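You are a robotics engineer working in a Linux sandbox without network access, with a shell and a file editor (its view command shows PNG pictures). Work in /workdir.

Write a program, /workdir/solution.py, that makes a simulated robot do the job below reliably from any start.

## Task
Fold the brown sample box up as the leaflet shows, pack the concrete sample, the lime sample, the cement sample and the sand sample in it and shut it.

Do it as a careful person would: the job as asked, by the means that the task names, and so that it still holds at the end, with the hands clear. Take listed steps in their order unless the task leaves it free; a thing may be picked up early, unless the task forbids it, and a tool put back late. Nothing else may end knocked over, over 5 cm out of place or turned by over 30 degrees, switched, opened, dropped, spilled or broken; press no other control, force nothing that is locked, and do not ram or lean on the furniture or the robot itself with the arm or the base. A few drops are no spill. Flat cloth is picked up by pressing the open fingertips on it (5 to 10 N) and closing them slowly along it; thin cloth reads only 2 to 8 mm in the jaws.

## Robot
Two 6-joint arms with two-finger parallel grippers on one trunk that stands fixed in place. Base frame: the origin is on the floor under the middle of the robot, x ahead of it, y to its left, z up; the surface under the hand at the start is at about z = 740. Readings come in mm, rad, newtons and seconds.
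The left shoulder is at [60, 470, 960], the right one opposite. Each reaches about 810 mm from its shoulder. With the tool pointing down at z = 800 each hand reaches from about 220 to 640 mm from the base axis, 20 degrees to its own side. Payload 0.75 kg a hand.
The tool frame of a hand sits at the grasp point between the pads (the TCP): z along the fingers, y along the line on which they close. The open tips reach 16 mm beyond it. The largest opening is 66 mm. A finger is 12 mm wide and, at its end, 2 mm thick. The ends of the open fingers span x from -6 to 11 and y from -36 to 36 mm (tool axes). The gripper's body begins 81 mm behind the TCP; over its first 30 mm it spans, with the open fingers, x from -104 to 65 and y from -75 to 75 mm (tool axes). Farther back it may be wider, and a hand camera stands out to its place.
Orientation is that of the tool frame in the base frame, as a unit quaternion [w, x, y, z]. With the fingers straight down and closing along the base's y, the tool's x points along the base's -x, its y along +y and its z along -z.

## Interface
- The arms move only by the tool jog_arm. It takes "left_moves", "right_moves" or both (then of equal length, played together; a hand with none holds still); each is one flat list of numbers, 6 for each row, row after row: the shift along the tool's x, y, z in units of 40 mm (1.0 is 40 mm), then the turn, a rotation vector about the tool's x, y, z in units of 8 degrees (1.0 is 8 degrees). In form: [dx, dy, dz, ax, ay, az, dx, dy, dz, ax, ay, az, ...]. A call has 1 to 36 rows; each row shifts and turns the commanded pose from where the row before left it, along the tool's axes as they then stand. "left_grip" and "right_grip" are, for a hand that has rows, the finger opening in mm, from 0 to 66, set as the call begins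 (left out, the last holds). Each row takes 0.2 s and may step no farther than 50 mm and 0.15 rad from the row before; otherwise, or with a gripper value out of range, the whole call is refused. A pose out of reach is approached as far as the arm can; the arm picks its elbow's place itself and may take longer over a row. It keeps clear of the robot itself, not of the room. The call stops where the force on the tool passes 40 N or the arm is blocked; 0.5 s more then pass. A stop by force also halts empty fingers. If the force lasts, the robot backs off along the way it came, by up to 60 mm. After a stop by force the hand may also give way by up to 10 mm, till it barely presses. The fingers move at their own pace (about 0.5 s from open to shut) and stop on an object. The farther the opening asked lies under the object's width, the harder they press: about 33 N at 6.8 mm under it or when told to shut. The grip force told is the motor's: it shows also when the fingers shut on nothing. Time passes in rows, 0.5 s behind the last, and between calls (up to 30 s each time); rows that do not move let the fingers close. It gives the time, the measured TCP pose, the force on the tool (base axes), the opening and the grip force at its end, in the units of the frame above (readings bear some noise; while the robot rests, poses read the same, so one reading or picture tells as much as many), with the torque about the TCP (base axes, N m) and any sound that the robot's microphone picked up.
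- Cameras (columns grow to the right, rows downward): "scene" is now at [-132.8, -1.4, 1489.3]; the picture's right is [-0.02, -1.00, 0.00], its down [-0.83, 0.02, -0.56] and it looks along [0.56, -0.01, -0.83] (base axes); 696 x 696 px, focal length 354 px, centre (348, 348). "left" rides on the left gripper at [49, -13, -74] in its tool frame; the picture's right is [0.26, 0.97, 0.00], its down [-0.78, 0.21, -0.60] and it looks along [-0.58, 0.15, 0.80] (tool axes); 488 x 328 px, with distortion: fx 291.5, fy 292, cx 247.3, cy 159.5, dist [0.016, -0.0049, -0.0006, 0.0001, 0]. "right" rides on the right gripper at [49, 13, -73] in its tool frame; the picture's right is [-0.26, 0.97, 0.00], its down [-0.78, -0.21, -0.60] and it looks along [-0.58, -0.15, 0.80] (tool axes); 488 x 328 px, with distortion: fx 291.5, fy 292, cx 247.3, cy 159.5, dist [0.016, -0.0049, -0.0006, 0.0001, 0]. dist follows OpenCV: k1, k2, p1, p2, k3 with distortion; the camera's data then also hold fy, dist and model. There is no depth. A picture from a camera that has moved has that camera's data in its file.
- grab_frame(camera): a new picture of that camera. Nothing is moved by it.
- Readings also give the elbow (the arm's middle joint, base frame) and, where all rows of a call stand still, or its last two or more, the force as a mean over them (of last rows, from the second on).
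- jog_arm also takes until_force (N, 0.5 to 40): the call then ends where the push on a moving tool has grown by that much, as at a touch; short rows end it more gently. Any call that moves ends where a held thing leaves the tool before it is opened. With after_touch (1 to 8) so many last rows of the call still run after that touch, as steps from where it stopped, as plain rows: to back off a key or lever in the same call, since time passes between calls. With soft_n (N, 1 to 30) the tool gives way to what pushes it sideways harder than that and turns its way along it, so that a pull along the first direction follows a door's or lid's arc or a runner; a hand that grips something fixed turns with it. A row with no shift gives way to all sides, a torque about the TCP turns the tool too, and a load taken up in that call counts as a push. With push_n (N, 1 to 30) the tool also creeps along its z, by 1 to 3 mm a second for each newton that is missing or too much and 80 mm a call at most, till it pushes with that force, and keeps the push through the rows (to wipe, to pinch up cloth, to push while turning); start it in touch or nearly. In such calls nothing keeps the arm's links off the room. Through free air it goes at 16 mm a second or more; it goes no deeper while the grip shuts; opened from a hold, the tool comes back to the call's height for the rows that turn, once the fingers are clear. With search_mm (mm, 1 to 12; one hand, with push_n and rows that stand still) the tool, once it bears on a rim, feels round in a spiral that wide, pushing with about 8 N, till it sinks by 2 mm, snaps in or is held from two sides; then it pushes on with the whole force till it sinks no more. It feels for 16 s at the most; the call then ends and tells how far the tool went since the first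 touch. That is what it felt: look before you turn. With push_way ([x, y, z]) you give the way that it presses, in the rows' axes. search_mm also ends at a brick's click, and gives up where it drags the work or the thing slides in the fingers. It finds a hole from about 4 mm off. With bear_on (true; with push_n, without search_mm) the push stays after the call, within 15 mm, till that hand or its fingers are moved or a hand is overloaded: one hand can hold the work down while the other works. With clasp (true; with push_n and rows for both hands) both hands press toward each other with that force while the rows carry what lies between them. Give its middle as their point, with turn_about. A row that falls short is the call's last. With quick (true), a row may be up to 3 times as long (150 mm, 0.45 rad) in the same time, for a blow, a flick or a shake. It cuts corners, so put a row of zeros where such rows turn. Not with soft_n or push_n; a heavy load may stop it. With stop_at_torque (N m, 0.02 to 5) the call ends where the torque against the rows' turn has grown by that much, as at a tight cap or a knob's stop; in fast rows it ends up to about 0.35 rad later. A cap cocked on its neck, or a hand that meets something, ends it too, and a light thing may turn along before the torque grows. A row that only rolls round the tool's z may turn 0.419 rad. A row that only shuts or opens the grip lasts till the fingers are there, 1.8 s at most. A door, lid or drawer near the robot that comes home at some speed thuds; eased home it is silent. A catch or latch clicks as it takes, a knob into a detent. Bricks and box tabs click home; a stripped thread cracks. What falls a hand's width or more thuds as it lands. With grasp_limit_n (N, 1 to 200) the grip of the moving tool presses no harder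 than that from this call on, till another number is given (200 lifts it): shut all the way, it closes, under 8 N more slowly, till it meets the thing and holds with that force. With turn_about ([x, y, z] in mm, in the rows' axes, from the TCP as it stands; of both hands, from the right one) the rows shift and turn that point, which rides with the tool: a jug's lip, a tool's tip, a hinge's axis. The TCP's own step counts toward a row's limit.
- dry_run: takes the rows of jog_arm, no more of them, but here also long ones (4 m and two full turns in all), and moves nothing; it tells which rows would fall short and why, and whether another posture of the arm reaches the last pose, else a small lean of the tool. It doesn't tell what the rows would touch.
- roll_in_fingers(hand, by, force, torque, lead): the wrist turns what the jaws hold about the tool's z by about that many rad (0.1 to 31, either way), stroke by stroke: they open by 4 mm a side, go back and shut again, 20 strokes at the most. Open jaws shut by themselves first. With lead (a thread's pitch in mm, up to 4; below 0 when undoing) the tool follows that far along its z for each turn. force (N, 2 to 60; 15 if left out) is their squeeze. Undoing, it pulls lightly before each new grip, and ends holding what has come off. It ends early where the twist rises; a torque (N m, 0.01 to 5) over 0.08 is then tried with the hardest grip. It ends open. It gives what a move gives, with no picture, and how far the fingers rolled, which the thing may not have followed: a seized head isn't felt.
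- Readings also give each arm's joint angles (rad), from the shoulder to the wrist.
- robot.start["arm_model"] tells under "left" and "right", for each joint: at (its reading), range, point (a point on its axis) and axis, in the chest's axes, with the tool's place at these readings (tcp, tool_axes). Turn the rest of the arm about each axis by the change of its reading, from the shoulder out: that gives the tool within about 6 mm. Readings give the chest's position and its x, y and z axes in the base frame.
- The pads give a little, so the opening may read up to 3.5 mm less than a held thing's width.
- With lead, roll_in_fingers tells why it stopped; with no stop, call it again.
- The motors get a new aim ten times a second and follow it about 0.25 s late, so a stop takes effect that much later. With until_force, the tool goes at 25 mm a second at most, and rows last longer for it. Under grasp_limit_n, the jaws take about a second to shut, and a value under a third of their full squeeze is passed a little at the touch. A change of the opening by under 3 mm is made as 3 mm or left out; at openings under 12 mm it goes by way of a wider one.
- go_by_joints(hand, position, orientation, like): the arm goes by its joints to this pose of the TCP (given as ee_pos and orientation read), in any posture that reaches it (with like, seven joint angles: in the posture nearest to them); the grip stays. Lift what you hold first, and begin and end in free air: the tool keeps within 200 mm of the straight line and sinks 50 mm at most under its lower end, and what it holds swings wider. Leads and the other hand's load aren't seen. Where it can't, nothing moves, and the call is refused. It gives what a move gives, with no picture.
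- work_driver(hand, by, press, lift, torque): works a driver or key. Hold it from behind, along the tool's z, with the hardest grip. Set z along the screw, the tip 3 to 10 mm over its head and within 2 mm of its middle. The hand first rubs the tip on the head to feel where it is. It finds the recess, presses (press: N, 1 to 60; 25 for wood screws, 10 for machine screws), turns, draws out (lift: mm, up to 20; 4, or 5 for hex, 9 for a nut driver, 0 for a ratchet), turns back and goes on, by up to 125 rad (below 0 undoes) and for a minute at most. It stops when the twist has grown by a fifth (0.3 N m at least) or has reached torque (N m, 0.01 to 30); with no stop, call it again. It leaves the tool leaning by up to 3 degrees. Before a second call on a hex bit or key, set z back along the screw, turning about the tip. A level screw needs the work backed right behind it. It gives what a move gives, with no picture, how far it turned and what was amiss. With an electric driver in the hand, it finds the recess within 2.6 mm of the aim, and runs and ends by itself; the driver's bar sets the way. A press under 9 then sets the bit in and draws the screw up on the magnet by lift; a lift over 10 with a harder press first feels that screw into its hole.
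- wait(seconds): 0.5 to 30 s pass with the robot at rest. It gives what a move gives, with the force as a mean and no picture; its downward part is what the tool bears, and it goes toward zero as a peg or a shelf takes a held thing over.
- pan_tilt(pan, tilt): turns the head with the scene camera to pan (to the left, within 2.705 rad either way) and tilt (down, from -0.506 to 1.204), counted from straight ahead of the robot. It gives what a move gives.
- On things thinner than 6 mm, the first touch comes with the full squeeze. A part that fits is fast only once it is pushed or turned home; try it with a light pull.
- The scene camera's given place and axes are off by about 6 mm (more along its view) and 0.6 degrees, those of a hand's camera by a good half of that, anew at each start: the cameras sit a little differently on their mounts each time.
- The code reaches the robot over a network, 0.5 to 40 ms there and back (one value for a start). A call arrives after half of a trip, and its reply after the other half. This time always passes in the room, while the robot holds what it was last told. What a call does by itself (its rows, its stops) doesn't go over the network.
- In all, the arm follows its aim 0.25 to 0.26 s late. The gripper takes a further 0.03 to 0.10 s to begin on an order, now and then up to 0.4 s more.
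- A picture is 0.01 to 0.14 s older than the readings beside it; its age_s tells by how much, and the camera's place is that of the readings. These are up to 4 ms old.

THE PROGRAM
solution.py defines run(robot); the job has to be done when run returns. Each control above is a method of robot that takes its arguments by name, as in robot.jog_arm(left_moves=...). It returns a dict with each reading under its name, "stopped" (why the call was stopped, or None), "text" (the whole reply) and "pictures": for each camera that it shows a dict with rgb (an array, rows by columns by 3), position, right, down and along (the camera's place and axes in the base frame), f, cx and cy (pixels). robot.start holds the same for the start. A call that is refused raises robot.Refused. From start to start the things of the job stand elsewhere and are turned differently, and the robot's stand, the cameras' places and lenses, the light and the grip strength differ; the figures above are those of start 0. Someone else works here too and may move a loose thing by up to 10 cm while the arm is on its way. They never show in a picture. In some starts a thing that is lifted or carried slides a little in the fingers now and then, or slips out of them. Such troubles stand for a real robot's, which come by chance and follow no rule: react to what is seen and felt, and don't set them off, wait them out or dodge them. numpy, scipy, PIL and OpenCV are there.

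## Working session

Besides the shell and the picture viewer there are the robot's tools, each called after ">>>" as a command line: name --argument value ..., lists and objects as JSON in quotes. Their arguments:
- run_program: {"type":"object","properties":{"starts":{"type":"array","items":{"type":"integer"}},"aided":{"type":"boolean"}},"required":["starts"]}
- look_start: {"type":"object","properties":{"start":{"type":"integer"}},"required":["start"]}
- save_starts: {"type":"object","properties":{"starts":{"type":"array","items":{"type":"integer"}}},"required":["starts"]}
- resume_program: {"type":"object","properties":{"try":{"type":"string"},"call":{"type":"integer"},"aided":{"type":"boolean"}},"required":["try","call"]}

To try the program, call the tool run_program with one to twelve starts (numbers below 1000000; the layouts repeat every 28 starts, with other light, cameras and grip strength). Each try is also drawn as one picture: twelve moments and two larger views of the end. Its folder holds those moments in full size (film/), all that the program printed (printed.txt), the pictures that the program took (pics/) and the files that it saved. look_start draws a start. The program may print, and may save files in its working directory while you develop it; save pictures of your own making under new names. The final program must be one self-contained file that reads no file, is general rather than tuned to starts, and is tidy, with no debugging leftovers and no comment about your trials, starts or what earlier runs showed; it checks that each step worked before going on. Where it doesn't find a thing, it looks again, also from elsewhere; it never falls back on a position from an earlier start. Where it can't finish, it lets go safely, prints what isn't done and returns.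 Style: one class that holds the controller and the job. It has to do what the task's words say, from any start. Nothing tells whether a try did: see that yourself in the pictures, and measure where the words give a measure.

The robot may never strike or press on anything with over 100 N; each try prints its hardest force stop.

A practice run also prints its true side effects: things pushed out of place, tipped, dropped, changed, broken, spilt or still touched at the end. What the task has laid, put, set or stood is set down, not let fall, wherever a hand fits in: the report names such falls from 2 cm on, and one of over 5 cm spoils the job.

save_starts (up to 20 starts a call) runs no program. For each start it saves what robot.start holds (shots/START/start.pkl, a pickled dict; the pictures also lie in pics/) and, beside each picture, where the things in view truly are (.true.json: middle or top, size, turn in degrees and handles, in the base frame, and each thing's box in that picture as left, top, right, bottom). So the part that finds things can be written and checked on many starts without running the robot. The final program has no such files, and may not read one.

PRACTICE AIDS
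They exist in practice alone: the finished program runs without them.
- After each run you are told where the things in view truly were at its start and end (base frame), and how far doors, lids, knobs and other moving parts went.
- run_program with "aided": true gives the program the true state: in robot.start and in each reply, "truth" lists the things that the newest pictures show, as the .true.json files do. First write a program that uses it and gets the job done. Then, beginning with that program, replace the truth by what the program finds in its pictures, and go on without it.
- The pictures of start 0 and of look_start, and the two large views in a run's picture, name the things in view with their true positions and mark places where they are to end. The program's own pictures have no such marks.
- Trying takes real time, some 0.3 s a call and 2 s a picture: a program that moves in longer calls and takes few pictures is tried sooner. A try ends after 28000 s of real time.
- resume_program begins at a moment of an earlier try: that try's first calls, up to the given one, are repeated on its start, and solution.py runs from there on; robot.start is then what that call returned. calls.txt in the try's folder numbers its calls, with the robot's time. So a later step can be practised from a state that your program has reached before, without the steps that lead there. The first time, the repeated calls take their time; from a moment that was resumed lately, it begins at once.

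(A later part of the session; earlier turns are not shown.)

```bash
cd /workdir && cat src/g_fold.py
```

```text
    # ---------------------------------------------------------------- folding

    @staticmethod
    def hinge_of(name):
        """The middle of a flat panel's hinge, and the way out from it."""
        _, (u, v), way, _ = PANELS[name]
        return np.array([u, 183 if name[0] == 'wing' else v, 0.]), np.array([*way, 0.])

    def inspect_panel(self, hand, name, upright=False):
        """A picture along a panel's hinge: a flat one to show how far it has risen, or, of an upright
        panel, one from a little inside, so that its edge stands against the table."""
        hinge, outwards = self.hinge_of(name)
        way = self.own_side(hand) - .4 * outwards * U * upright
        u, v, _ = hinge + self.own_side(hand) * (25 if upright else 55)
        return self.inspect(hand, u, v, way, 56 if upright else 40)

    def panel_finger(self, hand, name):
        """Gives the maker of aims for an open finger outside a panel: so far out from the panel's
        hinge and so high, pulling inwards and lifting with these forces."""
        hinge, outwards = self.hinge_of(name)
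        towards = np.cross(UP, outwards)
        towards *= np.sign(towards @ self.box_axes().T @ (SHOULDER[hand] - self.at(*hinge)))

        def finger(lean, tilt, out, z, pull=0., lift=0., more_tilt=0.):
            axes = leaning(towards, lean, outwards, tilt + more_tilt)
            offset = (2.5 + min(5.5, .55 * lean), OPEN / 2 * np.sign(axes[:, 1] @ outwards), 16)
            return self.aim(hinge + outwards * out + UP * z, axes, offset, UP * lift - outwards * pull)

        for tilt in (12, 9, 6, 3):
            lean = self.least_lean(hand, lambda lean: [finger(lean, tilt, out, 0) for out in (54, -30)])
            if self.joints_for(hand, finger(lean, tilt, 62, 0)) is not None:
                break
        return partial(finger, lean, tilt)

    @staticmethod
    def crease_load(angle, lever):
        """The force that it takes to bend a crease to this angle."""
        return (1.2 * angle + 18) / lever

    def swing_edge(self, hand, name, width, last, push):
        """Press a finger against a panel's edge, and take that along by friction up to an angle."""
        finger, outwards = self.panel_finger(hand, name), self.hinge_of(name)[1]
        rest = np.clip(self.folds.get(name, 0), 0, last)
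        overlap = min(width * cos_sin(rest)[1], 13)
        push *= np.interp(overlap, (2, 6, 11), (1, .5, .25))

        def on_edge(angle, load):
            c, s = cos_sin(angle)
            return finger(c * width - overlap / 5, s * width - overlap - 1, c * push + s * load, c * load - s * push)

        out, z = width * cos_sin(rest)[0] + 6, width * cos_sin(rest)[1] - overlap - 1
        self.come_down(hand, finger(out + (44 if name == 'front wall' else 0), z + 13), OPEN)
        down = -2 if overlap < 5 else 0
        self.move({hand: [finger(out, z), finger(out, z, 0, 2 * down)]}, step=6)
        self.move({hand: on_edge(rest, down), **self.braced(outwards * max(push - 3.5, 2))}, step=2, force_step=2)
        self.move({hand: [on_edge(angle, 1.25 * self.crease_load(angle, width))
                          for angle in [*np.arange(rest + 5, last - 2, 5), last]]}, step=3.5)
        return finger

    def raise_panel(self, hand, name, width, angles, dwell, push=6.5, most=np.inf):
        """Lift a panel by its edge until it stays high enough for a finger to get under it. Then bend it
        over through these angles, but no farther once it pushes back with `most`, and keep it there for
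        `dwell` seconds, so that it springs back to the angle wanted."""
        radius = width - 13

        def under(angle, share=1):
            (c, s), load = cos_sin(angle), share * self.crease_load(angle, radius)
            return finger(radius * c + 2 * s, radius * s - 2 * c + 1.5, load * s, load * c,
                          np.interp(angle, (60, 140), (0, 12)))

        for more in (0, 1, 2, 3, 4):
            if self.folds.get(name, 0) >= 14:
                break
            finger = self.swing_edge(hand, name, width, 50 if self.folds.get(name, 0) > 5 else 45, push + more)
            away = (width + 40, 20) if name == 'front wall' else (width + 8, width + 4)
            self.move({hand: finger(*away), **self.braced(ZERO)}, step=6)
            self.folds[name] = 15
            self.measure([self.inspect_panel(hand, name), self.look('scene')], name)
        if self.folds[name] < 10:
            raise RuntimeError('the finger slips off the edge of the card')
        finger = self.swing_edge(hand, name, width, 65, push)
        for top in angles:
            self.lead(hand, [under(top)])
            if top > 130 and -unit(under(top)[3]) @ self.reading[hand + '_contact_force'] > most:
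                break
        if top > 160:
            self.move({hand: finger(-radius, 5, 2, -12, 12)}, step=4)
        for part in range(0, dwell, 30):
            self.wait(min(dwell - part, 30))
        self.trim[hand] = np.zeros(6)
        self.move({hand: [under(angle, 0) for angle in np.arange(top - 15, 59, -15)]
                   + [finger(width * .7 + 8, radius), finger(width * .7 + 8, 90)], **self.braced(ZERO)}, step=12)

    def check_fold(self, hand, name, least):
        self.locate_box(scene := self.clear_view())
        self.measure([scene, self.inspect_panel(hand, name, True)], name)
        if self.folds[name] < least:
            raise RuntimeError('the card has sprung back too far')

    def fold_side(self, far):
        """Raise the near (-1) or the far (1) side."""
        s = -far * self.near_side()
        name, = self.folding = [('side', s)]
        self.bring_box(far * 135.5)
        self.hold_down(self.lid_hand, -50 * s, 10, 38)
        self.raise_panel(self.front_hand, name, 44, (75, 90, 105, 118, 128, 134, 137, 140, 143, 146), 60, most=9)
        self.folds[name] = 83
        self.check_fold(self.front_hand, name, 78)

    def fold_ear(self, hand, name):
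        """Swing an ear of a side in with the open fingers, then pinch it against the side to crease it."""
        along, outwards, gap = self.own_side(hand), U * name[1], 22 if hand == self.front_hand else 15

        def finger(out, ahead, width, tilt=0, z=12, lean=None):
            axes = leaning(along, leaned if lean is None else lean, outwards, tilt)
            return self.aim(outwards * (91.5 + out) + along * (68.2 + ahead) + UP * z, axes,
                            (2.5, width / 2 * np.sign(axes[:, 1] @ outwards), 16))

        def swung(angle, radius, width, tilt=0):
            c, s = cos_sin(angle)
            return finger(2 * c - radius * s, radius * c + 7 * s, width, tilt)

        leaned = self.least_lean(hand, lambda lean: [finger(22, 44, OPEN, 8, lean=lean), finger(-25, -30, -OPEN, lean=lean),
                                                     finger(4, -30, 15, lean=lean)], 22)
        if self.folds[name] < 32:
            back = max(-self.folds[name], 0)
            self.come_down(hand, finger(24 + .7 * back, 44 - .3 * back, OPEN, 8), OPEN)
            self.move({hand: [swung(angle, 43, OPEN, 8) for angle in range(-20 * int(back / 20), 81, 20)]}, step=8)
            self.move({hand: [finger(-42, 64, 46, 4), finger(-2, 64, -46), finger(-2, 36, -46)]}, {hand: 46}, step=20)
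        else:
            self.come_down(hand, finger(4, 36, -46), 46)
        self.move({hand: [swung(angle, 38, -OPEN) for angle in (25, 45, 65, 80, 100, 120, 135)]}, {hand: OPEN}, step=8)
        self.move({hand: finger(3 - gap, -27, -gap)}, {hand: gap}, step=12)
        self.wait(3)
        self.move({hand: finger(-30, -24, -56)}, {hand: 56}, step=12)
        self.move({hand: [finger(-38, 12, -56), finger(-38, 20, -56, z=90)]}, step=20)
        self.folds[name] = 85

    def fold_ears(self, hand):
        """Fold the two ears on this hand's end of the box."""
        self.folding = []
        self.bring_box()
        if hand == self.front_hand:
            self.hold_down(self.lid_hand, 0, 100, 38, 12)
        else:
            self.hold_down(self.front_hand, 0, -50, 40, 12)
        for s in (1, -1):
            name, tries = ('front ear' if hand == self.front_hand else 'back ear', s), 3
            while self.see_ear(hand, name) < 60:
                if not tries:
                    raise RuntimeError('an ear has sprung back')
                self.fold_ear(hand, name)
                tries -= 1

    def see_ear(self, hand, name):
        """Find an ear's angle. It stands in front of other card, so it is told by its dark cut edge."""
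        way = self.own_side(hand) - .45 * name[1] * U
        view = self.inspect(hand, 72 * name[1], 92 * way[1], way)
        self.track([view], [('side', name[1])])
        dark = cv2.morphologyEx(view['rgb'][..., 1], cv2.MORPH_BLACKHAT, np.ones((7, 7)))
        dark = cv2.GaussianBlur(np.minimum(dark, .2), (0, 0), 1.5)
        top = (RIM_PANEL == list(PANELS).index(name)) & (abs(RIM[:, 0]) > 124)

        def darkness(angle):
            points = on_panels(panel_frames(self.box, {**self.folds, name: angle}), RIM_PANEL[top], RIM[top, :3])
            return np.nan_to_num(sample(dark, project(view, points))).mean()

        angles = np.arange(-44, 121, 4)
        wrong = self.disagreement([view], [(self.box, {**self.folds, name: angle}) for angle in angles])
        self.folds[name] = angles[np.argmax([darkness(angle) for angle in angles] - wrong / 1e4)]
        return self.folds[name]

    def crease_wall_top(self, push=6.5):
        """Push the front panels up by their edge until the wall top's crease gives, and bend that over."""
        hand, edge = self.front_hand, -162.7
        overlap = np.clip(.7 * sum(self.folds.get(name, 0) for name in FRONT) - 4, 0, 7)

        def finger(v, z, *forces):
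            return self.finger(hand, v, max(z - overlap, -1), OPEN, 15, *forces)

        self.come_down(hand, finger(edge - 5, 12 + overlap), OPEN)
        self.move({hand: [finger(edge - 5, -1), finger(edge - 5, -1, 0, -4)]}, step=6)
        self.move({hand: finger(edge, -1, push, -1), **self.braced(-V * push / 2)}, step=2, force_step=2)
        path = []
        for bend in range(2, 15, 2):
            out, z = sum(length * cos_sin(bend * share) for length, share in ((43, 1), (6.7, 1.85), (41.4, 2.6)))
            c, s = cos_sin(1.8 * bend)
            path.append(finger(-70 - out, z - 1, push * c + .7 * s, .7 * c - push * s))
        self.move({hand: path}, step=2, force_step=9)
        self.move({hand: [finger(-142, 35, 4), finger(-130, 40, 2.5)], **self.braced(-V)}, step=3)
        self.lead(hand, [finger(v, z, 2.5) for v, z in ((-125, 42), (-117, 43), (-111, 43), (-110, 43))], 3)
        self.trim[hand] = np.zeros(6)
        self.move({hand: [finger(-120, 40), finger(-150, 32), finger(-150, 80)], **self.braced(ZERO)}, step=12)

    def roll_front(self):
        """Roll the inner wall over the ears with the inner finger while the outer one keeps the front
        wall upright, then pinch the double wall."""
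        hand, finger = self.front_hand, partial(self.finger, self.front_hand)
        self.come_down(hand, finger(-112, 65, -54, 50), 54)
        self.move({hand: [finger(v, z, -54, 50, push) for v, z, push in
                          ((-95, 65, 0), (-80, 66, 1), (-62, 66, 1.5), (-50, 66, 2.5))]}, step=5)
        for outer, inner in (((-74, 26), (-42, 65)), ((-74, 26), (-42, 65)), ((-73, 22), (-38, 54)),
                             ((-73, 18), (-37, 45)), ((-73, 15), (-37, 36)), ((-73, 12), (-39, 27)),
                             ((-73, 9), (-41, 16)), ((-73, 7), (-44, 7))):
            across = np.subtract(inner, outer)
            self.make_up(hand)
            self.move({hand: finger(*np.add(inner, outer) / 2, 0, np.degrees(np.arctan2(*across[::-1])), 2, -1)},
                      {hand: np.hypot(*across)}, step=4, rows=2)
        self.trim[hand] = np.zeros(6)
        for width in (25, 21, 17, 13, 9):
            self.move({hand: finger(width / 2 - 73, 11 - width / 6, 0, 0)}, {hand: width}, step=4, rows=2)
        self.pinch_front()

    def pinch_front(self):
        """Pinch the double wall and rock the hand, which draws the inner wall's tabs down into their slots."""
        hand, pinch = self.front_hand, partial(self.finger, self.front_hand, -68.5, 11, 0)
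        for _ in range(5):
            self.move({hand: pinch(8)}, {hand: 15 if self.reading[hand + '_width'] < 11 else 0}, rows=3)
            self.move({hand: [pinch(8), pinch(-2)]}, {hand: 0}, rows=4)
            if self.clicks >= 2:
                break
        for limit in (15, 8, 4):
            self.move({hand: pinch(0)}, {hand: 0}, rows=4, grasp_limit_n=limit)
        self.move({hand: pinch(0)}, {hand: 24}, rows=3, grasp_limit_n=200)
        self.move({hand: self.above(pinch(0), 80)}, step=15)

    def choose_shape(self, views, names, shapes):
        """Find the angles of the named folds, starting from those shapes that agree best with the views.
        Returns how well the views confirm them."""
        options, fits = [(self.box, self.folds | dict(zip(names, angles))) for angles in shapes], []
        for i in self.disagreement(views, options).argsort()[:3]:
            self.box, self.folds = options[i]
            share = self.track(views, names)
            fits.append((share, self.box, self.folds))
        merit = [fit[0] for fit in fits] / (self.disagreement(views, [fit[1:] for fit in fits]) + 1)
        share, self.box, self.folds = fits[merit.argmax()]
        return share

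    def see_front(self, views):
        """Find how far the front wall has got. It stays upright only once the inner wall is rolled in."""
        if 'inner wall' not in self.folds:
            self.choose_shape(views, FRONT[:2], ((0, 0), (0, 25), (0, 48), (25, 0), (25, 48), (44, 0), (44, 48)))
            return
        self.choose_shape(views, FRONT, ((44, 48, 0), (50, 48, 28), (50, 52, 60), (90, 90, 90)))
        if self.folds['front wall'] > 72:
            self.folds.update(dict.fromkeys(FRONT, 90))
            self.track(views)

    def click_front(self):
        """Press the top of the double wall, then over each of its tabs, until both have clicked into the floor."""
        hand = self.front_hand

        def press(u, z, force=0):
            return self.aim((u, -65, z), leaning(-V, -4), TIP, -UP * force)

        self.locate_box(self.clear_view())
        for u in (0, 40, -40):
            self.come_down(hand, press(u, 58), 40)
            self.move({hand: press(u, 47)}, step=5)
            for force in (5, 10, 15, 20):
                self.move({hand: press(u, 46, force)}, rows=2)
            self.move({hand: [press(u, 47), press(u, 90)]})
            if self.clicks >= 2:
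                return

    def fold_front(self):
        """Raise the front wall, roll its top and the inner wall over the ears, and click the tabs home."""
        self.folding = FRONT
        self.bring_box()
        self.hold_down(self.lid_hand, 0, 55, 44)
        for more in (0, -1.5, 1.5):
            if self.folds.get('wall top', 0) < 33 and self.folds.get('front wall', 0) < 25:
                self.crease_wall_top(6.5 + more)
                self.see_front([self.look('scene')])
        if self.folds['wall top'] < 25:
            raise RuntimeError('the finger slips off the edge of the card')
        if self.folds['front wall'] < 35:
            self.raise_panel(self.front_hand, 'front wall', 45, (78, 78), 1)
            self.see_front([self.look('scene')])
            if self.folds['front wall'] < 25:
                raise RuntimeError('the front wall has not come up')
        if self.folds.setdefault('inner wall', 0) != 90:
            self.roll_front()
            self.folds.update(dict.fromkeys(FRONT, 90))
        elif self.clicks < 2:
            self.come_down(self.front_hand, self.finger(self.front_hand, -66, 11, 0, 0), 34)
            self.pinch_front()
        self.click_front()
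        self.see_front([self.clear_view(), self.inspect(self.front_hand, 0, -100)])
        if self.folds['inner wall'] != 90 or self.clicks < 2:
            raise RuntimeError('the tabs of the inner wall are not home')

    def fold_wing(self, far):
        """Raise the lid's near (-1) or far (1) wing."""
        s = -far * self.near_side()
        name, = self.folding = [('wing', s)]
        self.bring_box(far * 123.5)
        self.hold_down(self.front_hand, -35 * s, 166, 44)
        self.raise_panel(self.lid_hand, name, 36.5, (*range(75, 151, 15), 168, 168), 2, 8.5)
        self.folds[name] = 90
        self.check_fold(self.lid_hand, name, 88)

    def hold_floor(self):
        self.bear_down(self.front_hand, self.finger(self.front_hand, -10, CARD, 0, 20, 0, -15))

    def see_flap(self):
        """Find the flap's angle, and those of the creases that it hangs on."""
        views = [self.inspect(self.lid_hand, 0, 230), self.look('scene')]
        self.choose_shape(views, self.folding, np.array([*np.ndindex(4, 3, 5)]) * (8, 8, 20))

    def lift_lid(self, push):
        """Lift the whole lid by the flap's edge, so that it stays a little off the table."""
        def on_edge(angle, push, lift):
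            c, s = cos_sin(angle)
            return self.finger(hand, 71.7 + c * (210.3 - angle / 12), s * 210 - 1, OPEN, 15, c * push + s * lift, c * lift - s * push)

        hand = self.lid_hand
        self.come_down(hand, self.finger(hand, 288, 12, OPEN, 15), OPEN)
        self.move({hand: [self.finger(hand, 288, -1, OPEN, 15, 0, lift) for lift in (0, -3)]}, step=6)
        self.move({hand: on_edge(0, push, -2), **self.braced(V * push / 2)}, step=2, force_step=2)
        self.move({hand: [on_edge(angle, push, 1) for angle in (1.5, 3, 5, 8, 12, 16, 20, 25, 30, 35)]}, step=7)
        self.move({hand: [on_edge(24, push, 0), on_edge(14, push / 2, 0), self.finger(hand, 295, 50, OPEN, 15)],
                   **self.braced(ZERO)}, step=12)

    def bend_flap(self):
        """Pinch the flap by its faces, and turn it over about its crease."""
        hand, (v, z) = self.lid_hand, self.lid_end()
        slope = self.folds['back wall'] + self.folds['lid']
        first = min(90 - slope - self.folds['flap'], 52)

        def pinch(tilt, v=v, z=max(z, 22)):
            return self.backed(self.finger(hand, v, z, 0, tilt), 9)

        self.come_down(hand, self.backed(pinch(first), 50), OPEN)
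        self.move({hand: pinch(first)}, step=10)
        self.move({hand: pinch(first)}, {hand: 0}, rows=5)
        self.move({hand: [pinch(tilt, 246, 14) for tilt in np.linspace(first - 10, -20, 6)]}, step=8)
        self.lead(hand, [pinch(-25, 246, 14)] * 2)
        self.wait(10)
        self.trim[hand] = np.zeros(6)
        self.move({hand: pinch(32 - slope)}, step=8)
        self.move({hand: [self.aimed[hand], self.backed(self.aimed[hand], 55)]}, {hand: 30}, step=12, rows=2)

    def fold_flap(self):
        """The flap is too stiff to be lifted by its edge alone: lift the lid, and take it from there."""
        self.folding = BACK + ['flap']
        self.bring_box()
        self.hold_floor()
        if 'flap' in self.folds:
            self.see_flap()
        for push in (4, 5, 6, 7):
            if self.lid_end()[1] < 12 and self.folds.get('flap', 0) < 15:
                self.lift_lid(push)
                self.see_flap()
        if self.folds['flap'] < 45:
            self.bend_flap()
            self.see_flap()
        if self.folds['flap'] < 45:
            raise RuntimeError('the flap has not come up')
```

```bash
cd /workdir && cat src/h_shut.py src/x_run.py; cat dev.py job.py
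```

```text
    # ---------------------------------------------------------------- the lid

    def behind_lid(self, wall, lid, along, width, tilt, force):
        """An aim for a fingertip of the lid hand on the back of the lid, `along` from its hinge,
        with the back wall and the lid at these angles over the table."""
        way, normal = cos_sin(lid), cos_sin(lid + 90)
        v, z = np.array([71.7, CARD / 2]) + 43.1 * cos_sin(wall) + along * way - normal * CARD / 2
        return self.finger(self.lid_hand, v, z, width, tilt, -force * normal[0], force * normal[1])

    def lid_end(self):
        """The place (v, z) of the crease between the lid and its flap."""
        wall = self.folds.get('back wall', 0)
        return np.array([71.7, 0]) + 43.1 * cos_sin(wall) + 133 * cos_sin(wall + self.folds.get('lid', 0))

    def see_lid(self, views):
        """Find the angles of the back wall and the lid, which may be far from what is expected of them."""
        sprung = [(wall, lid) for wall in range(0, 57, 14) for lid in range(0, 57, 14)]
        return self.choose_shape(views, BACK, sprung + [(70, 30), (70, 70), (75, 90), (88, 78), (88, 92)])

    def raise_back_wall(self):
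        """Get a finger under the lid and push it up, until the back wall stands against the ears."""
        hand = self.lid_hand

        def under(angle, share):
            bend = self.folds.get('lid', 0)
            lid = angle + bend + share * (.64 * max(bend, 0) + 10)
            return self.behind_lid(angle, lid, 112, OPEN, np.interp(angle, (30, 90), (45, 30)), 1.2 * share)

        self.folding = BACK
        self.bring_box()
        self.hold_floor()
        v, z = self.lid_end()
        self.come_down(hand, self.finger(hand, v + 32, max(z - 20, 12), OPEN, 45), OPEN)
        self.move({hand: [self.finger(hand, v + ahead, max(z - 25, 3), OPEN, 45) for ahead in (10, -18)]}, step=8)
        rest = self.folds.get('back wall', 0)
        self.move({hand: [under(angle, min((angle - rest) / 15, 1)) for angle in np.linspace(rest + 5, 70, 7)]}, step=8)
        self.lead(hand, [under(angle, 1) for angle in (78, 86, 91, 91)])
        self.wait(5)
        self.trim[hand] = np.zeros(6)
        self.move({hand: [under(angle, 0) for angle in (80, 65, 50, 35)] + [self.backed(under(35, 0), 90)]}, step=15)
        self.folds['back wall'] = 42
        self.see_lid([self.clear_view()])
        if not self.back_is_up():
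            raise RuntimeError('the back wall has not come up')

    def cupped(self, tilt, push):
        """The lid hand's aim with its outer fingertip behind the back wall; the less it is tilted,
        the lower its inner fingertip holds the lid."""
        return self.finger(self.lid_hand, 72, min(26 + tilt / 2, 38), OPEN, tilt, push, -3)

    def lay_lid_over(self):
        """Push the back wall upright, and the lid over the box."""
        hand, wall, bend = self.lid_hand, self.folds['back wall'], max(self.folds['lid'], 0)
        self.bear_down(self.front_hand, self.finger(self.front_hand, -65, 46, -36, 56, 0, -8), 36)
        if wall + bend < 72:
            self.come_down(hand, self.finger(hand, self.lid_end()[0] + 85, 90, -70, 45), OPEN)
            way = [self.behind_lid(angle, angle * 1.1 + bend, 105, -70, 45, 1)
                   for angle in np.linspace(wall - 10, 90, 6) if angle + bend < 100]
            way += [self.behind_lid(91, lid, along, -70, 45, 3) for lid, along in ((108, 100), (112, 58), (125, 58), (138, 58))
                    if lid > 90 + bend]
            self.move({hand: way}, step=10)
        else:
            way = [self.behind_lid(angle, angle, -7, OPEN, 56, 2) for angle in np.linspace(wall - 8, 90, 6)]
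            self.come_down(hand, self.finger(hand, 165, 34, OPEN, 56), OPEN)
            self.move({hand: way + [self.cupped(48, 2)]}, step=5)
        self.lead(hand, [self.cupped(tilt, 2) for tilt in (42, 34, 29)])
        self.move({self.front_hand: [self.finger(self.front_hand, v, z, -36, 56) for v, z in ((-66, 49), (-76, 54), (-112, 60))]}, step=10)
        self.holding_down = None
        self.folds.update({'back wall': 90, 'lid': 65, 'flap': 58})

    def lower_lid(self, tilt, angle):
        """Tilt the lid hand on until the lid is seen at this angle. Returns the hand's tilt."""
        for _ in range(4):
            self.track([self.look('scene')], ['lid', 'flap'])
            if self.folds['lid'] > angle - 2:
                break
            tilt -= .8 * min(angle - self.folds['lid'], 8)
            self.lead(self.lid_hand, [self.cupped(tilt, 2)])
        return tilt

    def tuck_flap(self, tilt):
        """Sweep the flap's edge in over the front wall, and lower it into the box along the fingers."""
        front, back = self.front_hand, self.lid_hand

        def ramp(v, z, push=0):
            return self.finger(front, v, z, -4, 35, push)

        self.move({front: ramp(-112, 66)}, {front: 0}, step=12)
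        tilt = self.lower_lid(tilt, 68)
        high = np.clip(self.lid_end()[1] - 26, 52, 66)
        self.move({front: ramp(-96, high)}, step=8)
        self.settle(front)
        self.move({front: [ramp(-82, high - 2, 1), ramp(-71, 52, 3), ramp(-58, 50, 4), ramp(-55, 47, 4)],
                   back: [self.cupped(tilt, push) for push in (2, 3, 4, 4)]}, step=3, force_step=1.5)
        self.lead(front, [ramp(-55, 47, 4)])
        for tilt in np.linspace(tilt - 4, min(tilt - 16, 10), 4):
            self.make_up(back)
            self.move({back: self.cupped(tilt, 4), front: ramp(-57, 47, 3)}, step=3)
            if self.reading[back + '_contact_force'][2] > 20:
                break
        self.trim[front] = np.zeros(6)
        self.move({front: ramp(-70, 59), back: self.cupped(tilt, 1)}, step=3, force_step=2)
        self.move({front: [ramp(-90, 70), ramp(-95, 95)]}, step=12)
        self.trim[back] = np.zeros(6)
        self.move({back: [self.finger(back, 79, 58, OPEN, 14), self.finger(back, 100, 110, OPEN, 14)]}, step=10)
        self.folds.update({'back wall': 86, 'lid': 90, 'flap': 88})

    def press_lid(self):
        """Press the lid's end flush with the walls, and give the creases time to set."""
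        def press(z):
            return self.aim((0, -46, z), leaning(-V, 20), (8, 0, 16))

        hand = self.front_hand
        self.come_down(hand, press(self.lid_end()[1] + 14), 50)
        for z in (60, 54, 49, 46, 45):
            self.lead(hand, [press(z)])
            if self.reading[hand + '_contact_force'][2] > 14:
                break
        self.wait(20)
        self.lift_off(hand)
        self.folds.update({'back wall': 87, 'lid': 93})

    def lid_gape(self, views):
        """By how many degrees the lid is from lying level."""
        self.locate_box(views[0], 0)
        if self.see_lid(views) < .6:
            raise RuntimeError('the box is not where it can be made out')
        return 180 - self.folds['back wall'] - self.folds['lid']

    def shut(self):
        """Shut the lid, and see that it stays so."""
        if not self.back_is_up():
            self.raise_back_wall()
        if (gape := self.lid_gape([self.clear_view()])) > 30:
            self.bring_box()
            self.lay_lid_over()
            self.tuck_flap(29)
        elif gape > 9:
            self.come_down(self.lid_hand, self.finger(self.lid_hand, 86, 44, OPEN, gape + 10), OPEN)
            self.lead(self.lid_hand, [self.cupped(gape + 7, 1)])
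            self.come_down(self.front_hand, self.finger(self.front_hand, -112, 66, -4, 35), 0)
            self.tuck_flap(gape + 7)
        if gape > 9 and self.lid_gape([self.clear_view()]) > 9:
            raise RuntimeError('the flap has not gone in')
        self.press_lid()
        self.wait(10)
        gape = self.lid_gape([self.clear_view(), self.inspect(self.lid_hand, 0, 20, elevation=35)])
        self.park(*HANDS)
        if gape > 5 or self.folds['back wall'] < 80:
            raise RuntimeError('the lid has not stayed shut')


    # ---------------------------------------------------------------- the job

    def let_go(self):
        """After a mishap: set down what is held, open the fingers, draw the hands back and park them."""
        if self.in_hand and self.reading[self.in_hand + '_width'] > 25:
            point, axes, offset, _ = self.aimed[self.in_hand]
            with suppress(RuntimeError):
                self.move({self.in_hand: (np.r_[point[:2], TABLE + 20], axes, offset, ZERO)}, step=5, until_force=20)
        self.holding_down = self.in_hand = None
        for hand in HANDS:
            tcp, axes = self.true_pose(hand)
            here = self.aimed[hand] = tcp + axes @ TIP, axes, TIP, ZERO
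            self.trim[hand] = np.zeros(6)
            if here[0][2] < TABLE + 100 or self.card_gap(self.hand_cloud(hand, here)) < 15:
                width = self.reading[hand + '_width']
                self.move({hand: self.backed(here, 5)}, {hand: min(width + 10, OPEN) if width > 3 else 0}, rows=3, grasp_limit_n=200)
                self.move({hand: [self.backed(here, 45), self.above(self.backed(here, 45), 130)]}, step=15)
        self.park(*HANDS)

    def see_folding(self, scene):
        """Find how far the folds that are being made have got."""
        if self.folding == FRONT:
            self.see_front([scene, self.inspect(self.front_hand, 0, -100)])
        elif self.folding == BACK:
            self.see_lid([scene])
        else:
            self.measure([scene], *self.folding)

    def take_stock(self):
        """After a mishap: find the box again, whose shape may have changed too."""
        scene, box, folds, found = self.look('scene'), self.box, self.folds, []
        for angles in [(), ()] + [(40, 10), (70, 30), (80, 70), (88, 92)] * (self.folding == BACK):
            if angles:
                self.box, self.folds = box, folds | dict(zip(BACK, angles))
            self.locate_box(scene, 0)
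            self.see_folding(scene)
            found.append((self.track([scene]), self.box, dict(self.folds)))
            if found[-1][0] > .85:
                break
        _, self.box, self.folds = max(found, key=lambda item: item[0])

    def attempt(self, step, tries=6):
        """Do a step; if it goes wrong, let go, look and do it again. Gives the last trouble if it never works."""
        troubles, trouble = (RuntimeError, ValueError, self.robot.Refused), None
        for _ in range(tries):
            try:
                if trouble:
                    self.let_go()
                if trouble and self.leaflet:
                    self.take_stock()
                step()
                return None
            except troubles as error:
                trouble = error
        with suppress(*troubles):
            self.let_go()
        return trouble

    def steps(self):
        """The job, in the leaflet's order."""
        return [('finding the flat box', self.calibrate),
                ('raising the near side', partial(self.fold_side, -1)),
                ('raising the far side', partial(self.fold_side, 1)),
                ('folding the front ears in', lambda: self.fold_ears(self.front_hand)),
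                ('folding the back ears in', lambda: self.fold_ears(self.lid_hand)),
                ('rolling the front wall over the ears', self.fold_front),
                ('raising the near wing', partial(self.fold_wing, -1)),
                ('raising the far wing', partial(self.fold_wing, 1)),
                ('raising the flap', self.fold_flap),
                ('raising the back wall', self.raise_back_wall),
                ('packing the samples', self.pack),
                ('shutting the lid', self.shut)]

    def do_job(self):
        steps = self.steps()
        for i, (_, step) in enumerate(steps):
            if trouble := self.attempt(step):
                print(f'Stopped, as {trouble}. Not done: {", ".join(name for name, _ in steps[i:])}.')
                return
        print('The box is folded, packed and shut.')


def run(robot):
    BoxPacker(robot).do_job()


# ======================================================== dev harness
import pickle, traceback, time
np.set_printoptions(precision=1, suppress=True, linewidth=220)
LOG = []
def log(*a):
    LOG.append(' '.join(str(x) for x in a)); open('log.txt', 'w').write('\n'.join(LOG) + '\n')
def short(n): return n.replace('brown sample box', '').strip()
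ABBR = {'left side': 'S-', 'right side': 'S+', 'left back ear': 'BE-', 'right back ear': 'BE+', 'left front ear': 'FE-', 'right front ear': 'FE+',
        'front wall': 'fw', 'wall top': 'wt', 'inner wall': 'iw', 'back wall': 'bw', 'lid': 'lid', 'left lid wing': 'W-', 'right lid wing': 'W+', 'lid flap': 'fl'}
class Dev(BoxPacker):
    split = (); tries = 3; folding = []; to_pack = SAMPLES
    def __init__(s, robot):
        s.calls = 0; s.stage = 0; s.T = {}; s.seen = {}; s.shown = {}; s.quiet = False; s.tag = ''
        class Cnt:
            def __getattr__(_, k):
                f = getattr(robot, k)
                if not callable(f) or isinstance(f, type): return f
                def g(**kw): s.calls += 1; return f(**kw)
                return g
        if 'STATE' in globals():
            s.robot = Cnt(); s.reading = {}; s.in_step = True; s.__dict__.update(pickle.loads(STATE)); s.pics = []
            if 'clock' not in s.reading: s.reading = {'text': '', 'stopped': None}; s.wait(.5)
        else: super().__init__(Cnt()); s.note(robot.start)
        s.states = {}; s.pics = []
    def note(s, r):
        super().note(r); s.seen = {short(t['name']): t for t in r.get('truth', [])}; s.T.update(s.seen)
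    def state(s):
        o = ''
        if '' in s.T:
            t = s.T['']; b = (*t['centre'][:2], t['yaw'], t['tilt'])
            if s.shown.get('b') is None or np.abs(np.array(b) - s.shown['b']).max() > .6: o += f"box({b[0]:.0f},{b[1]:.0f},{b[2]:.1f},t{b[3]:.0f}) "; s.shown['b'] = np.array(b)
        for n, t in s.seen.items():
            if 'now' in t and abs(t['now'] - s.shown.get(n, 0)) > .9: o += f"{ABBR[n]}={t['now']:.0f} "; s.shown[n] = t['now']
        return o + ' '.join(l for l in s.reading['text'].split('\n') if 'heard' in l) + (s.reading['stopped'] or '')
    def show(s, hands):
        o = f"[{s.reading['clock']:.0f}] {s.tag} "; B = s.box_axes(); I = lambda v: '(' + ','.join(f'{x:.0f}' for x in np.round(v) + 0) + ')'
        for h in hands:
            p, R = s.true_pose(h); a = s.aimed[h]; at = p + R @ a[2]
            o += f"{h[0]}{I(B.T @ (at - s.at(0, 0, 0)))}e{I(B.T @ (at - a[0]))}"
            if s.reading[h + '_width'] < 64: o += f"w{s.reading[h + '_width']:.0f}"
            if a[3].any(): o += f"F{I(B.T @ s.reading[h + '_contact_force'])}"
            o += ' '
        log(o + s.state()); s.tag = ''
    def move(s, paths, *a, **k):
        import sys
        s.tag = s.tag or f'{sys._getframe(1).f_code.co_name}'
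        n = max(len(p) if isinstance(p, list) else 1 for p in paths.values())
        if s.tag in s.split and n > 1:
            t = s.tag
            for i in range(n): s.tag = t; s.move({h: p[min(i, len(p) - 1)] if isinstance(p, list) else p for h, p in paths.items()}, *a, **k)
            return
        try: super().move(paths, *a, **k)
        finally:
            if not s.quiet and (s.tag not in ('travel', 'settle', 'come_down') or s.reading['stopped']): s.show(paths)
            elif not s.quiet and (t := s.state()): log(s.tag, t)
            s.tag = ''
    def wait(s, t):
        super().wait(t)
        if not s.quiet and t > 1: log(f'wait{t}', s.state())
    def view_of(s, c, p):
        v = super().view_of(c, p); s.pics.append((c, p, {k: x for k, x in s.reading.items() if k not in ('pictures', 'text')}, s.calls, s.box.copy(), dict(s.folds), dict(s.T))); return v
    def track(s, views, free=(), **k):
        r = super().track(views, free, **k)
        if not s.quiet: log('track', [v['camera'] for v in views], f'{r:.2f}', s.box, ' '.join(f'{n}={s.folds[n]:.0f}' for n in free), s.state())
        return r
    def go(s, steps):
        try:
            for i, f in enumerate(steps + [None]):
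                if i < s.stage: continue
                s.stage = i
                s.states[i] = (s.calls, pickle.dumps({**{k: v for k, v in s.__dict__.items() if k not in ('robot', 'reading', 'states', 'pics', 'split')}, 'reading': {k: v for k, v in s.reading.items() if k not in ('pictures', 'truth', 'arm_model')}}))
                log(f'=== stage {i} after call {s.calls}')
                def g():
                    try: s.quiet = i == 0; f()
                    except Exception as e: s.quiet = False; log('TROUBLE', ' < '.join(x.name for x in traceback.extract_tb(e.__traceback__)[:0:-1] if x.name not in ('move', 'jog'))[:90], repr(e)[:200]); raise
                    s.quiet = False
                    if i == 0 and hasattr(s, "shares"): log('shares', min(s.shares), s.box, s.state(), s.table_edge, s.leaflet)
                if f and (t := s.attempt(g, s.tries)): log('GAVE UP', t); return
        except Exception: log(traceback.format_exc(limit=-3)[-500:])
        finally: pickle.dump(s.states, open('states.pkl', 'wb')); pickle.dump(s.pics, open('pics.pkl', 'wb'))
def run(robot):
    s=Dev(robot); s.split=()
    s.go([f for _,f in s.steps()])
```

```bash
cd /workdir && cat src/d_find.py src/f_carry.py; cat tmp/t2.py; cat tmp/show2.py; ls runs | tail -30
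```

```text
    def find_surroundings(self, view):
        """The table's near edge, and the line on which the leaflet stands."""
        xs, ys = np.arange(170, 950, 3.), np.arange(-560, 560, 4.)
        colours = np.nan_to_num(sample(view['rgb'], project(view, table_grid(xs, ys))))
        light = colours.min(2)
        rise = np.median(light[3:] - light[:-3], 1)
        self.table_edge = xs[np.flatnonzero((abs(rise) > .05) & (xs[3:] < 380)).max(initial=0)]
        white = (light > 1.15) & (xs > 450)[:, None]
        labels, count = ndimage.label(white)
        sheet = labels == 1 + np.argmax(np.bincount(labels.ravel(), minlength=2)[1:])
        columns = np.flatnonzero(sheet.any(0))
        if len(columns) < 50:
            raise RuntimeError('the leaflet is not in view')
        foot = np.c_[xs[sheet.argmax(0)[columns]], ys[columns]]
        lines = [(a, unit(b - a)) for a in foot[::4] for b in foot[::4] if b[1] > a[1] + 120]
        foot = max((foot[abs((foot - a) @ [way[1], -way[0]]) < 7] for a, way in lines), key=len)
        slope, offset = np.polyfit(foot[:, 1], foot[:, 0], 1)
        ends = np.array([[slope * y + offset, y, TABLE] for y in foot[[0, -1], 1]])
        self.leaflet = ends.mean(0), unit(ends[1] - ends[0]), np.linalg.norm(ends[1] - ends[0]) / 2 + 10

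    def find_sample(self, view, name, near=None, span=130):
        """Seek a sample all over the table, or near a place. Gives (x, y, yaw), or None."""
        cell, margin = 3. if near is None else 1.5, 66
        xs, ys = ((np.arange(150, 820, cell), np.arange(-680, 680, cell)) if near is None else
                  [c + np.arange(-span - margin, span + margin, cell) for c in near[:2]])
        grid = table_grid(xs, ys, BLOCK[2] if name == CONCRETE else JAR_HEIGHT - JAR_LID / 2)
        red, green, blue = cv2.split(sample(view['rgb'], project(view, grid)) + .01)
        half = int(margin / cell)
        x, y = np.mgrid[-half:half + 1, -half:half + 1] * cell
        sight = grid[len(xs) // 2, len(ys) // 2] - view['eye']
        if name == CONCRETE:
            plain = (green > .55) & (red < 1.3 * blue) & (red > .85 * blue) & (green < 1.25 * blue)
            light = np.uint8(np.clip(np.where(plain, green, np.median(np.r_[green[plain], 1])) * 128, 0, 255))
            light = cv2.morphologyEx(np.where(plain, light / cv2.medianBlur(light, int(130 / cell) | 1), .9),
                                     cv2.MORPH_CLOSE, np.ones((int(9 / cell) | 1,) * 2))
            feature = 5 * (np.clip(light, 1, 1.2) if view['camera'] == 'scene' else np.clip(light, .8, 1.3))
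            foot = sight[:2] * BLOCK[2] / (sight[2] - BLOCK[2])
            patterns = {yaw: self.block_patterns(x, y, yaw, foot) for yaw in range(0, 180, 12 if near is None else 4)}
        else:
            feature = np.nan_to_num(np.clip(LID_COLOURS[name](red, green, blue), 0, 1))
            skirt = sight[:2] / sight[2] * JAR_LID
            rim = np.min([np.hypot(x - skirt[0] * t, y - skirt[1] * t) for t in np.linspace(-.5, .5, 5)], 0) - JAR_RADIUS
            inside, outside = (rim < 0) & (rim > -14), (rim >= 0) & (rim < 9)
            patterns = {0: [inside / inside.sum() - outside / outside.sum()]}
        free = self.leaflet_gap(table_grid(xs, ys).reshape(-1, 3)).reshape(feature.shape) > 25
        free &= (xs > self.table_edge)[:, None]
        found = []
        for yaw, parts in patterns.items():
            scores = np.array([cv2.matchTemplate(np.float32(feature), np.float32(part), cv2.TM_CCORR) for part in parts])
            _, score, _, (j, i) = cv2.minMaxLoc((scores.min(0) + scores.mean(0)) / 2 * free[half:-half, half:-half])
            found.append((score, xs[i + half], ys[j + half], yaw))
        self.score = max(found)[0]
        return np.array(max(found)[1:]) if max(found)[0] > (.5 if name == CONCRETE and view['camera'] == 'scene' else .33) else None

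    @staticmethod
    def block_patterns(x, y, yaw, foot):
        """For each edge of the block's light top, weights that set it against the table beyond
        the side faces, which reach as far as `foot` in the picture."""
        ways = np.array([cos_sin(yaw + 90 * k) for k in range(4)])
        beyond = np.array([(np.stack([x, y], -1) - foot * t) @ ways.T - BLOCK[[0, 1, 0, 1]] / 2
                           for t in np.linspace(0, 1, 5)])
        top, outline, edge = beyond[0].max(2), beyond.max(3).min(0), beyond[0].argmax(2)
        bands = [((top < 0) & (top > -9) & (edge == k), (outline >= 0) & (outline < 7) & (edge == k)) for k in range(4)]
        return [inside / inside.sum() - outside / max(outside.sum(), 1) for inside, outside in bands]

    def viewing_aim(self, hand, target, bearing, elevation, distance, roll=0):
        """The aim at which the hand's camera looks at a target from this bearing and elevation."""
        back = np.r_[cos_sin(bearing) * cos_sin(elevation)[0], cos_sin(elevation)[1]]
        right = unit(np.cross(UP, back))
        camera = turn(back, roll) @ np.column_stack([right, np.cross(-back, right), -back]) @ turn(U, -9)
        axes = camera @ self.mount[hand][1].T
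        return target + back * distance + axes @ (TIP - self.mount[hand][0]), axes, TIP, ZERO

    def bearing(self, hand, point):
        """The direction, in degrees, from a point to the hand's shoulder."""
        return np.degrees(np.arctan2(*(SHOULDER[hand] - point)[1::-1]))

    def survey_aims(self, hand, count=8):
        """Aims from which the hand sees the blank, as unlike each other as can be."""
        aims = []
        for v, bearing, elevation, distance, roll in np.ndindex(2, 5, 4, 3, 3):
            target = self.at(0, 150 * v - 20, 0)
            aim = self.viewing_aim(hand, target, self.bearing(hand, target) + 25 * (bearing - 2),
                                   28 + 14 * elevation, 230 + 55 * distance, 35 * (roll - 1))
            q = self.joints_for(hand, aim)
            if (q is not None and q[4] > .4 and abs(q[3]) < 1.2 and abs(q[5]) < 2.4
                    and 85 < aim[0][2] - TABLE < 200 and self.stretch(hand, aim) < REACH
                    and self.clearance(hand, aim) > 60):
                aims.append((q, aim))
        if len(aims) < count:
            raise RuntimeError(f'the {hand} hand has no view of the blank')
        joints, chosen = np.array([q for q, _ in aims]), [0]
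        while len(chosen) < count:
            chosen.append(np.linalg.norm(joints[:, None] - joints[chosen], axis=2).min(1).argmax())
        route, q = [], self.joints[hand]
        while chosen:
            nearest = min(chosen, key=lambda i: abs(joints[i] - q).max())
            chosen.remove(nearest)
            route.append(aims[nearest][1])
            q = joints[nearest]
        return route

    def calibrate(self):
        """Find how far the readings of the arms and cameras are off, from views of the flat blank."""
        self.park(*HANDS)
        self.note(self.robot.pan_tilt(pan=0., tilt=.95))
        scenes, views = [], []
        for hand in HANDS:
            for _ in range(3):
                scene = self.see_blank()
                before, seen = self.box.copy(), []
                self.find_surroundings(scene)
                for aim in self.survey_aims(hand):
                    self.travel({hand: aim}, {hand: OPEN}, height=80)
                    self.wait(.5)
                    seen.append(self.look(hand))
                self.park(hand)
                self.see_blank()
                if np.linalg.norm(self.box - before) < 2:
                    break
            scenes.append(before)
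            views.append([scene] + seen)
        self.adjust(scenes, views)
        self.find_surroundings(self.look('scene'))
        self.front_hand, self.lid_hand = HANDS[::self.near_side()]

    def adjust(self, boxes, views):
        """Fit the errors of both arms and all cameras, and the blank's pose, to both hands' views."""
        def model(x):
            arms, cameras = dict(zip(HANDS, x[6:24].reshape(2, 9))), dict(zip(CAMERA_SPREAD, x[24:].reshape(3, 6)))
            frames = [panel_frames(pose, {}) for pose in x[:6].reshape(2, 3)]
            return [(self.placed(view, arms.get(view['camera']), cameras[view['camera']]), frame)
                    for frame, series in zip(frames, views) for view in series]

        spread = np.r_[[30, 30, 5] * 2, ARM_SPREAD, ARM_SPREAD, np.ravel(list(CAMERA_SPREAD.values()))]
        mean = np.r_[np.ravel(boxes), np.zeros(36)]
        x, self.doubt, shares = self.fit(model, mean, mean, spread, (60, 45, 30, 20, 12, 6, 3, 3))
        self.shares = shares
        if min(np.median(part) for part in np.array_split(shares, 2)) < .6:
            raise RuntimeError('the views of the blank do not agree')
        self.box = x[3:6]
        self.arm_error = dict(zip(HANDS, x[6:24].reshape(2, 9)))
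        self.camera_error = dict(zip(CAMERA_SPREAD, x[24:].reshape(3, 6)))
        for hand in HANDS:
            self.aimed[hand] = (*self.true_pose(hand), ZERO, ZERO)

    def see_blank(self):
        for _ in range(3):
            view = self.look('scene')
            if self.find_blank(view) > .45:
                return view
        raise RuntimeError('the flat box is not in view')

    def box_axes(self):
        return turn(UP, self.box[2])

    def at(self, u, v, z):
        """A point of the box frame in the base frame."""
        return np.array([self.box[0], self.box[1], TABLE]) + self.box_axes() @ [u, v, z]

    # ---------------------------------------------------------------- the samples

    def see_samples(self, view):
        """Update the places of all samples; one that is not seen is looked for with a hand's camera."""
        for name in self.to_pack:
            place = self.find_sample(view, name)
            if place is not None:
                place = self.find_sample(view, name, place, 15)
            self.samples[name] = self.search_sample(name) if place is None else place

    def search_sample(self, name):
        for hand in HANDS:
            for x, y in ((400, 100), (450, 320), (350, 320)):
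                target = np.array([x, SIDE[hand] * y, TABLE])
                self.travel({hand: self.viewing_aim(hand, target, self.bearing(hand, target), 55, 330)}, {hand: OPEN})
                self.wait(.5)
                place = self.find_sample(self.look(hand), name, target, 180)
                if place is not None:
                    self.park(hand)
                    return place
            self.park(hand)
        raise RuntimeError(f'the {name} is not to be seen')

    @staticmethod
    def in_box_frame(pose, place):
        return (turn(UP, pose[2]).T @ np.r_[place[:2] - pose[:2], 0])[:2]

    def in_the_way(self, place, goal, margin=0):
        """Whether a sample at this place would be met by the box on its way to a pose, or by the hands there."""
        poses = [self.box + (goal - self.box) * t for t in np.linspace(0, 1, 5)]
        areas = [(pose, 170, -200, 320) for pose in poses] + [(goal, 215, -255, 335), (goal, 80, -325, 335)]
        if self.back_is_up():
            areas = [(pose, 140, -125, 170) for pose in poses]
        for pose, half, front, back in areas:
            u, v = self.in_box_frame(pose, place)
            if abs(u) < half + margin and front - margin < v < back + margin:
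                return True
        return False

    def clear_space(self, goal):
        """Set aside the samples that are in the way of folding the box at this pose. Tells if there were any."""
        self.see_samples(self.look('scene'))
        names = [name for name in self.to_pack if self.in_the_way(self.samples[name], goal) and not self.packed(name)]
        for name in sorted(names, key=lambda name: -abs(self.samples[name][1])):
            self.set_aside(name, goal)
        return bool(names)

    def set_aside(self, name, goal):
        """Move a sample to the nearest free spot that is within easy reach and out of the way."""
        place = self.samples[name]
        hand = HANDS[int(place[1] < 0)]
        spots = table_grid(np.arange(max(280, self.table_edge + 50), 620, 15), SIDE[hand] * np.arange(200, 505, 15))
        spots = [spot for spot in spots.reshape(-1, 3)
                 if not self.in_the_way(spot, goal, 22) and self.leaflet_gap(spot[None])[0] > 90
                 and np.linalg.norm((spot - SHOULDER[hand])[:2]) < 550
                 and all(np.linalg.norm(spot[:2] - other[:2]) > 95 for key, other in self.samples.items() if key != name)]
        if not spots:
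            raise RuntimeError(f'there is no room to set the {name} aside')
        self.carry(hand, name, min(spots, key=lambda spot: np.linalg.norm(spot[:2] - place[:2])), range(0, 360, 15))

    @staticmethod
    def grip_aim(place, bearing, lean):
        """The aim for gripping a sample that stands on this point."""
        return place + 19 * UP, leaning(np.r_[cos_sin(bearing), 0], lean), TIP - 7 * UP, ZERO

    def plan_carry(self, hand, name, source, goal, goal_bearings):
        """The hand's lean, and its bearings for taking a sample and for setting it down."""
        others = np.array([[*place[:2], TABLE + 25, 36 if key == CONCRETE else 24]
                           for key, place in self.samples.items() if key != name])

        def cost(place, bearing, lean, width):
            aim = self.grip_aim(place, bearing, lean)
            q = self.joints_for(hand, aim)
            if q is None or abs(q[5]) > 2.7 or q[4] < .3 or self.stretch(hand, self.above(aim)) > REACH - 10:
                return np.inf
            cloud = self.hand_cloud(hand, aim, width)
            gap = min((np.linalg.norm(cloud[:, None] - others[:, :3], axis=2) - others[:, 3]).min(), self.card_gap(cloud))
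            return (abs(wrap(bearing - self.bearing(hand, place))) / 10 + abs(lean) / 2 + 40 * max(abs(q[3]) - 1.2, 0)
                    + 4 * max(12 - gap, 0) + 5 * max(25 - self.clearance(hand, aim, width), 0))

        bearings = self.samples[name][2] + np.array([0, 180]) if name == CONCRETE else range(0, 360, 15)
        plans = []
        for lean in range(-24, 49, 8):
            take = min((cost(source, bearing, lean, OPEN), bearing) for bearing in bearings)
            put = min((cost(goal, bearing, lean, 52), bearing) for bearing in goal_bearings)
            plans.append((take[0] + put[0], lean, take[1], put[1]))
        if np.isinf(min(plans)[0]):
            raise RuntimeError(f'the {name} is out of reach')
        return min(plans)[1:]

    def carry(self, hand, name, goal, goal_bearings):
        """Take a sample, carry it low, and set it down on the goal."""
        self.park(*(set(HANDS) - {hand}))
        for _ in range(3):
            expected = self.samples[name]
            lean, bearing, goal_bearing = self.plan_carry(hand, name, np.r_[expected[:2], TABLE], goal, goal_bearings)
            over = self.backed(self.grip_aim(np.r_[expected[:2], TABLE], bearing, lean), 80, 30)
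            self.travel({hand: over}, {hand: OPEN})
            self.move({hand: over})
            self.wait(.5)
            place = self.find_sample(self.look(hand), name, expected, 110)
            if place is None:
                raise RuntimeError(f'the {name} is no longer where it was')
            self.samples[name] = place
            if np.linalg.norm(place[:2] - expected[:2]) < 12:
                break
        if name == CONCRETE:
            bearing += wrap(2 * (place[2] - bearing)) / 2
        take, put = self.grip_aim(np.r_[place[:2], TABLE], bearing, lean), self.grip_aim(goal, goal_bearing, lean)
        self.move({hand: self.backed(take, 35)})
        self.settle(hand)
        self.move({hand: take}, step=10)
        self.move({hand: take}, {hand: 0}, rows=6, grasp_limit_n=20)
        width = self.reading[hand + '_width']
        if abs(width - (BLOCK[1] if name == CONCRETE else 2 * JAR_RADIUS) + 1.5) > 4.5:
            raise RuntimeError(f'the {name} is not in the fingers')
        self.in_hand = hand
        self.move({hand: self.above(take, CARRY_HEIGHT)}, step=15)
        self.trim[hand] = np.zeros(6)
        self.move({hand: self.route(hand, [put], CARRY_HEIGHT)}, step=25)
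        self.settle(hand)
        if self.reading[hand + '_width'] < width - 6:
            self.in_hand = None
            raise RuntimeError(f'the {name} has slipped out')
        self.move({hand: (put[0] + 14 * UP, *put[1:])}, step=10)
        self.settle(hand)
        self.move({hand: (*put[:3], -UP)}, step=4)
        self.move({hand: self.aimed[hand]}, {hand: width + 10}, rows=3, grasp_limit_n=200)
        self.in_hand = None
        self.move({hand: self.above(put, 80)}, step=15)
        self.samples[name] = np.r_[goal[:2], goal_bearing]

    def packed(self, name):
        u, v = self.in_box_frame(self.box, self.samples[name])
        return abs(u) < 72 and -50 < v < 50

    def pack(self):
        """Set the samples in two rows, each hand filling the row on its own side, the block first."""
        for _ in range(len(SAMPLES) + 3):
            self.bring_box()
            loose = [name for name in SAMPLES if not self.packed(name)]
            if not loose:
                self.to_pack = ()
                return
            name = loose[0]
            hand = HANDS[int(self.samples[name][1] < self.at(0, 50, 0)[1])]
            taken = [self.in_box_frame(self.box, self.samples[key]) for key in SAMPLES if key not in loose]
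            rows = (-21, 27) if name == CONCRETE else (-23, 33)
            cells = [(u * self.near_side(), v) for v in rows[::1 if hand == self.front_hand else -1] for u in (37, -40)]
            free = [cell for cell in cells if all(np.linalg.norm(other - cell) > 35 for other in taken)]
            if not free:
                raise RuntimeError(f'there is no room in the box for the {name}')
            if np.linalg.norm(self.samples[name][:2] - SHOULDER[hand][:2]) > 620:
                self.set_aside(name, self.box)
            bearings = self.box[2] + np.arange(0, 360, 180 if name == CONCRETE else 15)
            self.carry(hand, name, self.at(*free[0], CARD), bearings)
        raise RuntimeError('the samples do not all stand in the box')

"""offline: see_front / see_lid / see_flap on saved pictures"""
import pickle,cv2,numpy as np,sys,time
G={}; exec(open('/workdir/solution.py').read(),G); globals().update({k:v for k,v in G.items() if not k.startswith('__')})
for run in sys.argv[1:]:
    S=pickle.load(open(f'runs/{run}/states.pkl','rb')); P=pickle.load(open(f'runs/{run}/pics.pkl','rb'))
    for stage,names,fn in ((5,FRONT,'see_front'),(9,BACK,'see_lid'),(10,BACK,'see_lid'),(11,BACK,'see_lid')):
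        if stage not in S: continue
        s=BoxPacker.__new__(BoxPacker); s.__dict__.update(pickle.loads(S[stage][1])); last=None; o=[]
        for c,p,r,n,box,folds,T in [p for p in P if S[stage][0]<p[3]<=S.get(stage+1,[9999])[0] and p[0]=='scene']:
            t=[round(T[x]['now']) for x in names]
            if last and max(abs(np.subtract(t,last)))<6: continue
            last=t
            s.reading=r; s.box=box; s.folds={k:v for k,v in folds.items() if k!="inner wall" or v>60}; v=s.view_of(c,p); t0=time.time(); getattr(s,fn)([v]); A=[round(s.folds.get(x,0)) for x in names]
            o.append(f'{n}:{A}{"!!" if max(abs(np.subtract(A,t)))>8 else ""}{t}')
        print(run,stage,*o)
"""show2.py RUN:call ...: zoomed scene pictures"""
import sys,pickle,cv2,numpy as np
ims=[]
for a in sys.argv[1:]:
    run,n=a.split(':'); P=pickle.load(open(f'/workdir/runs/{run}/pics.pkl','rb')); S=pickle.load(open(f'/workdir/runs/{run}/states.pkl','rb'))
    if n.startswith('s'): st,k=map(int,n[1:].split('+')); p=[p for p in P if p[3]>S[st][0]][k]
    else: p=[p for p in P if p[3]>=int(n)][0]
    im=np.ascontiguousarray(p[1]['rgb'][...,::-1]); im=cv2.resize(im[270:385,266:437],(488,328),interpolation=cv2.INTER_CUBIC) if p[0]=='scene' else im.copy()
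    cv2.putText(im,f'{run} {p[3]}',(4,16),0,.5,(0,0,255),1); ims.append(im)
while len(ims)%3 and len(ims)>3: ims.append(0*ims[0])
cv2.imwrite('/workdir/tmp/m.png',np.vstack([np.hstack(ims[i:i+3]) for i in range(0,len(ims),3)]))
060_start7
061_start7
062_start7
063_start7
064_start7
065_start0
065_start10
065_start13
065_start2
065_start21
065_start23
065_start5
065_start7
066_start1
066_start10
066_start13
066_start2
066_start23
066_start4
067_start2
068_start10
069_start2
070_start11
070_start12
070_start13
070_start14
070_start3
070_start6
070_start8
070_start9
```

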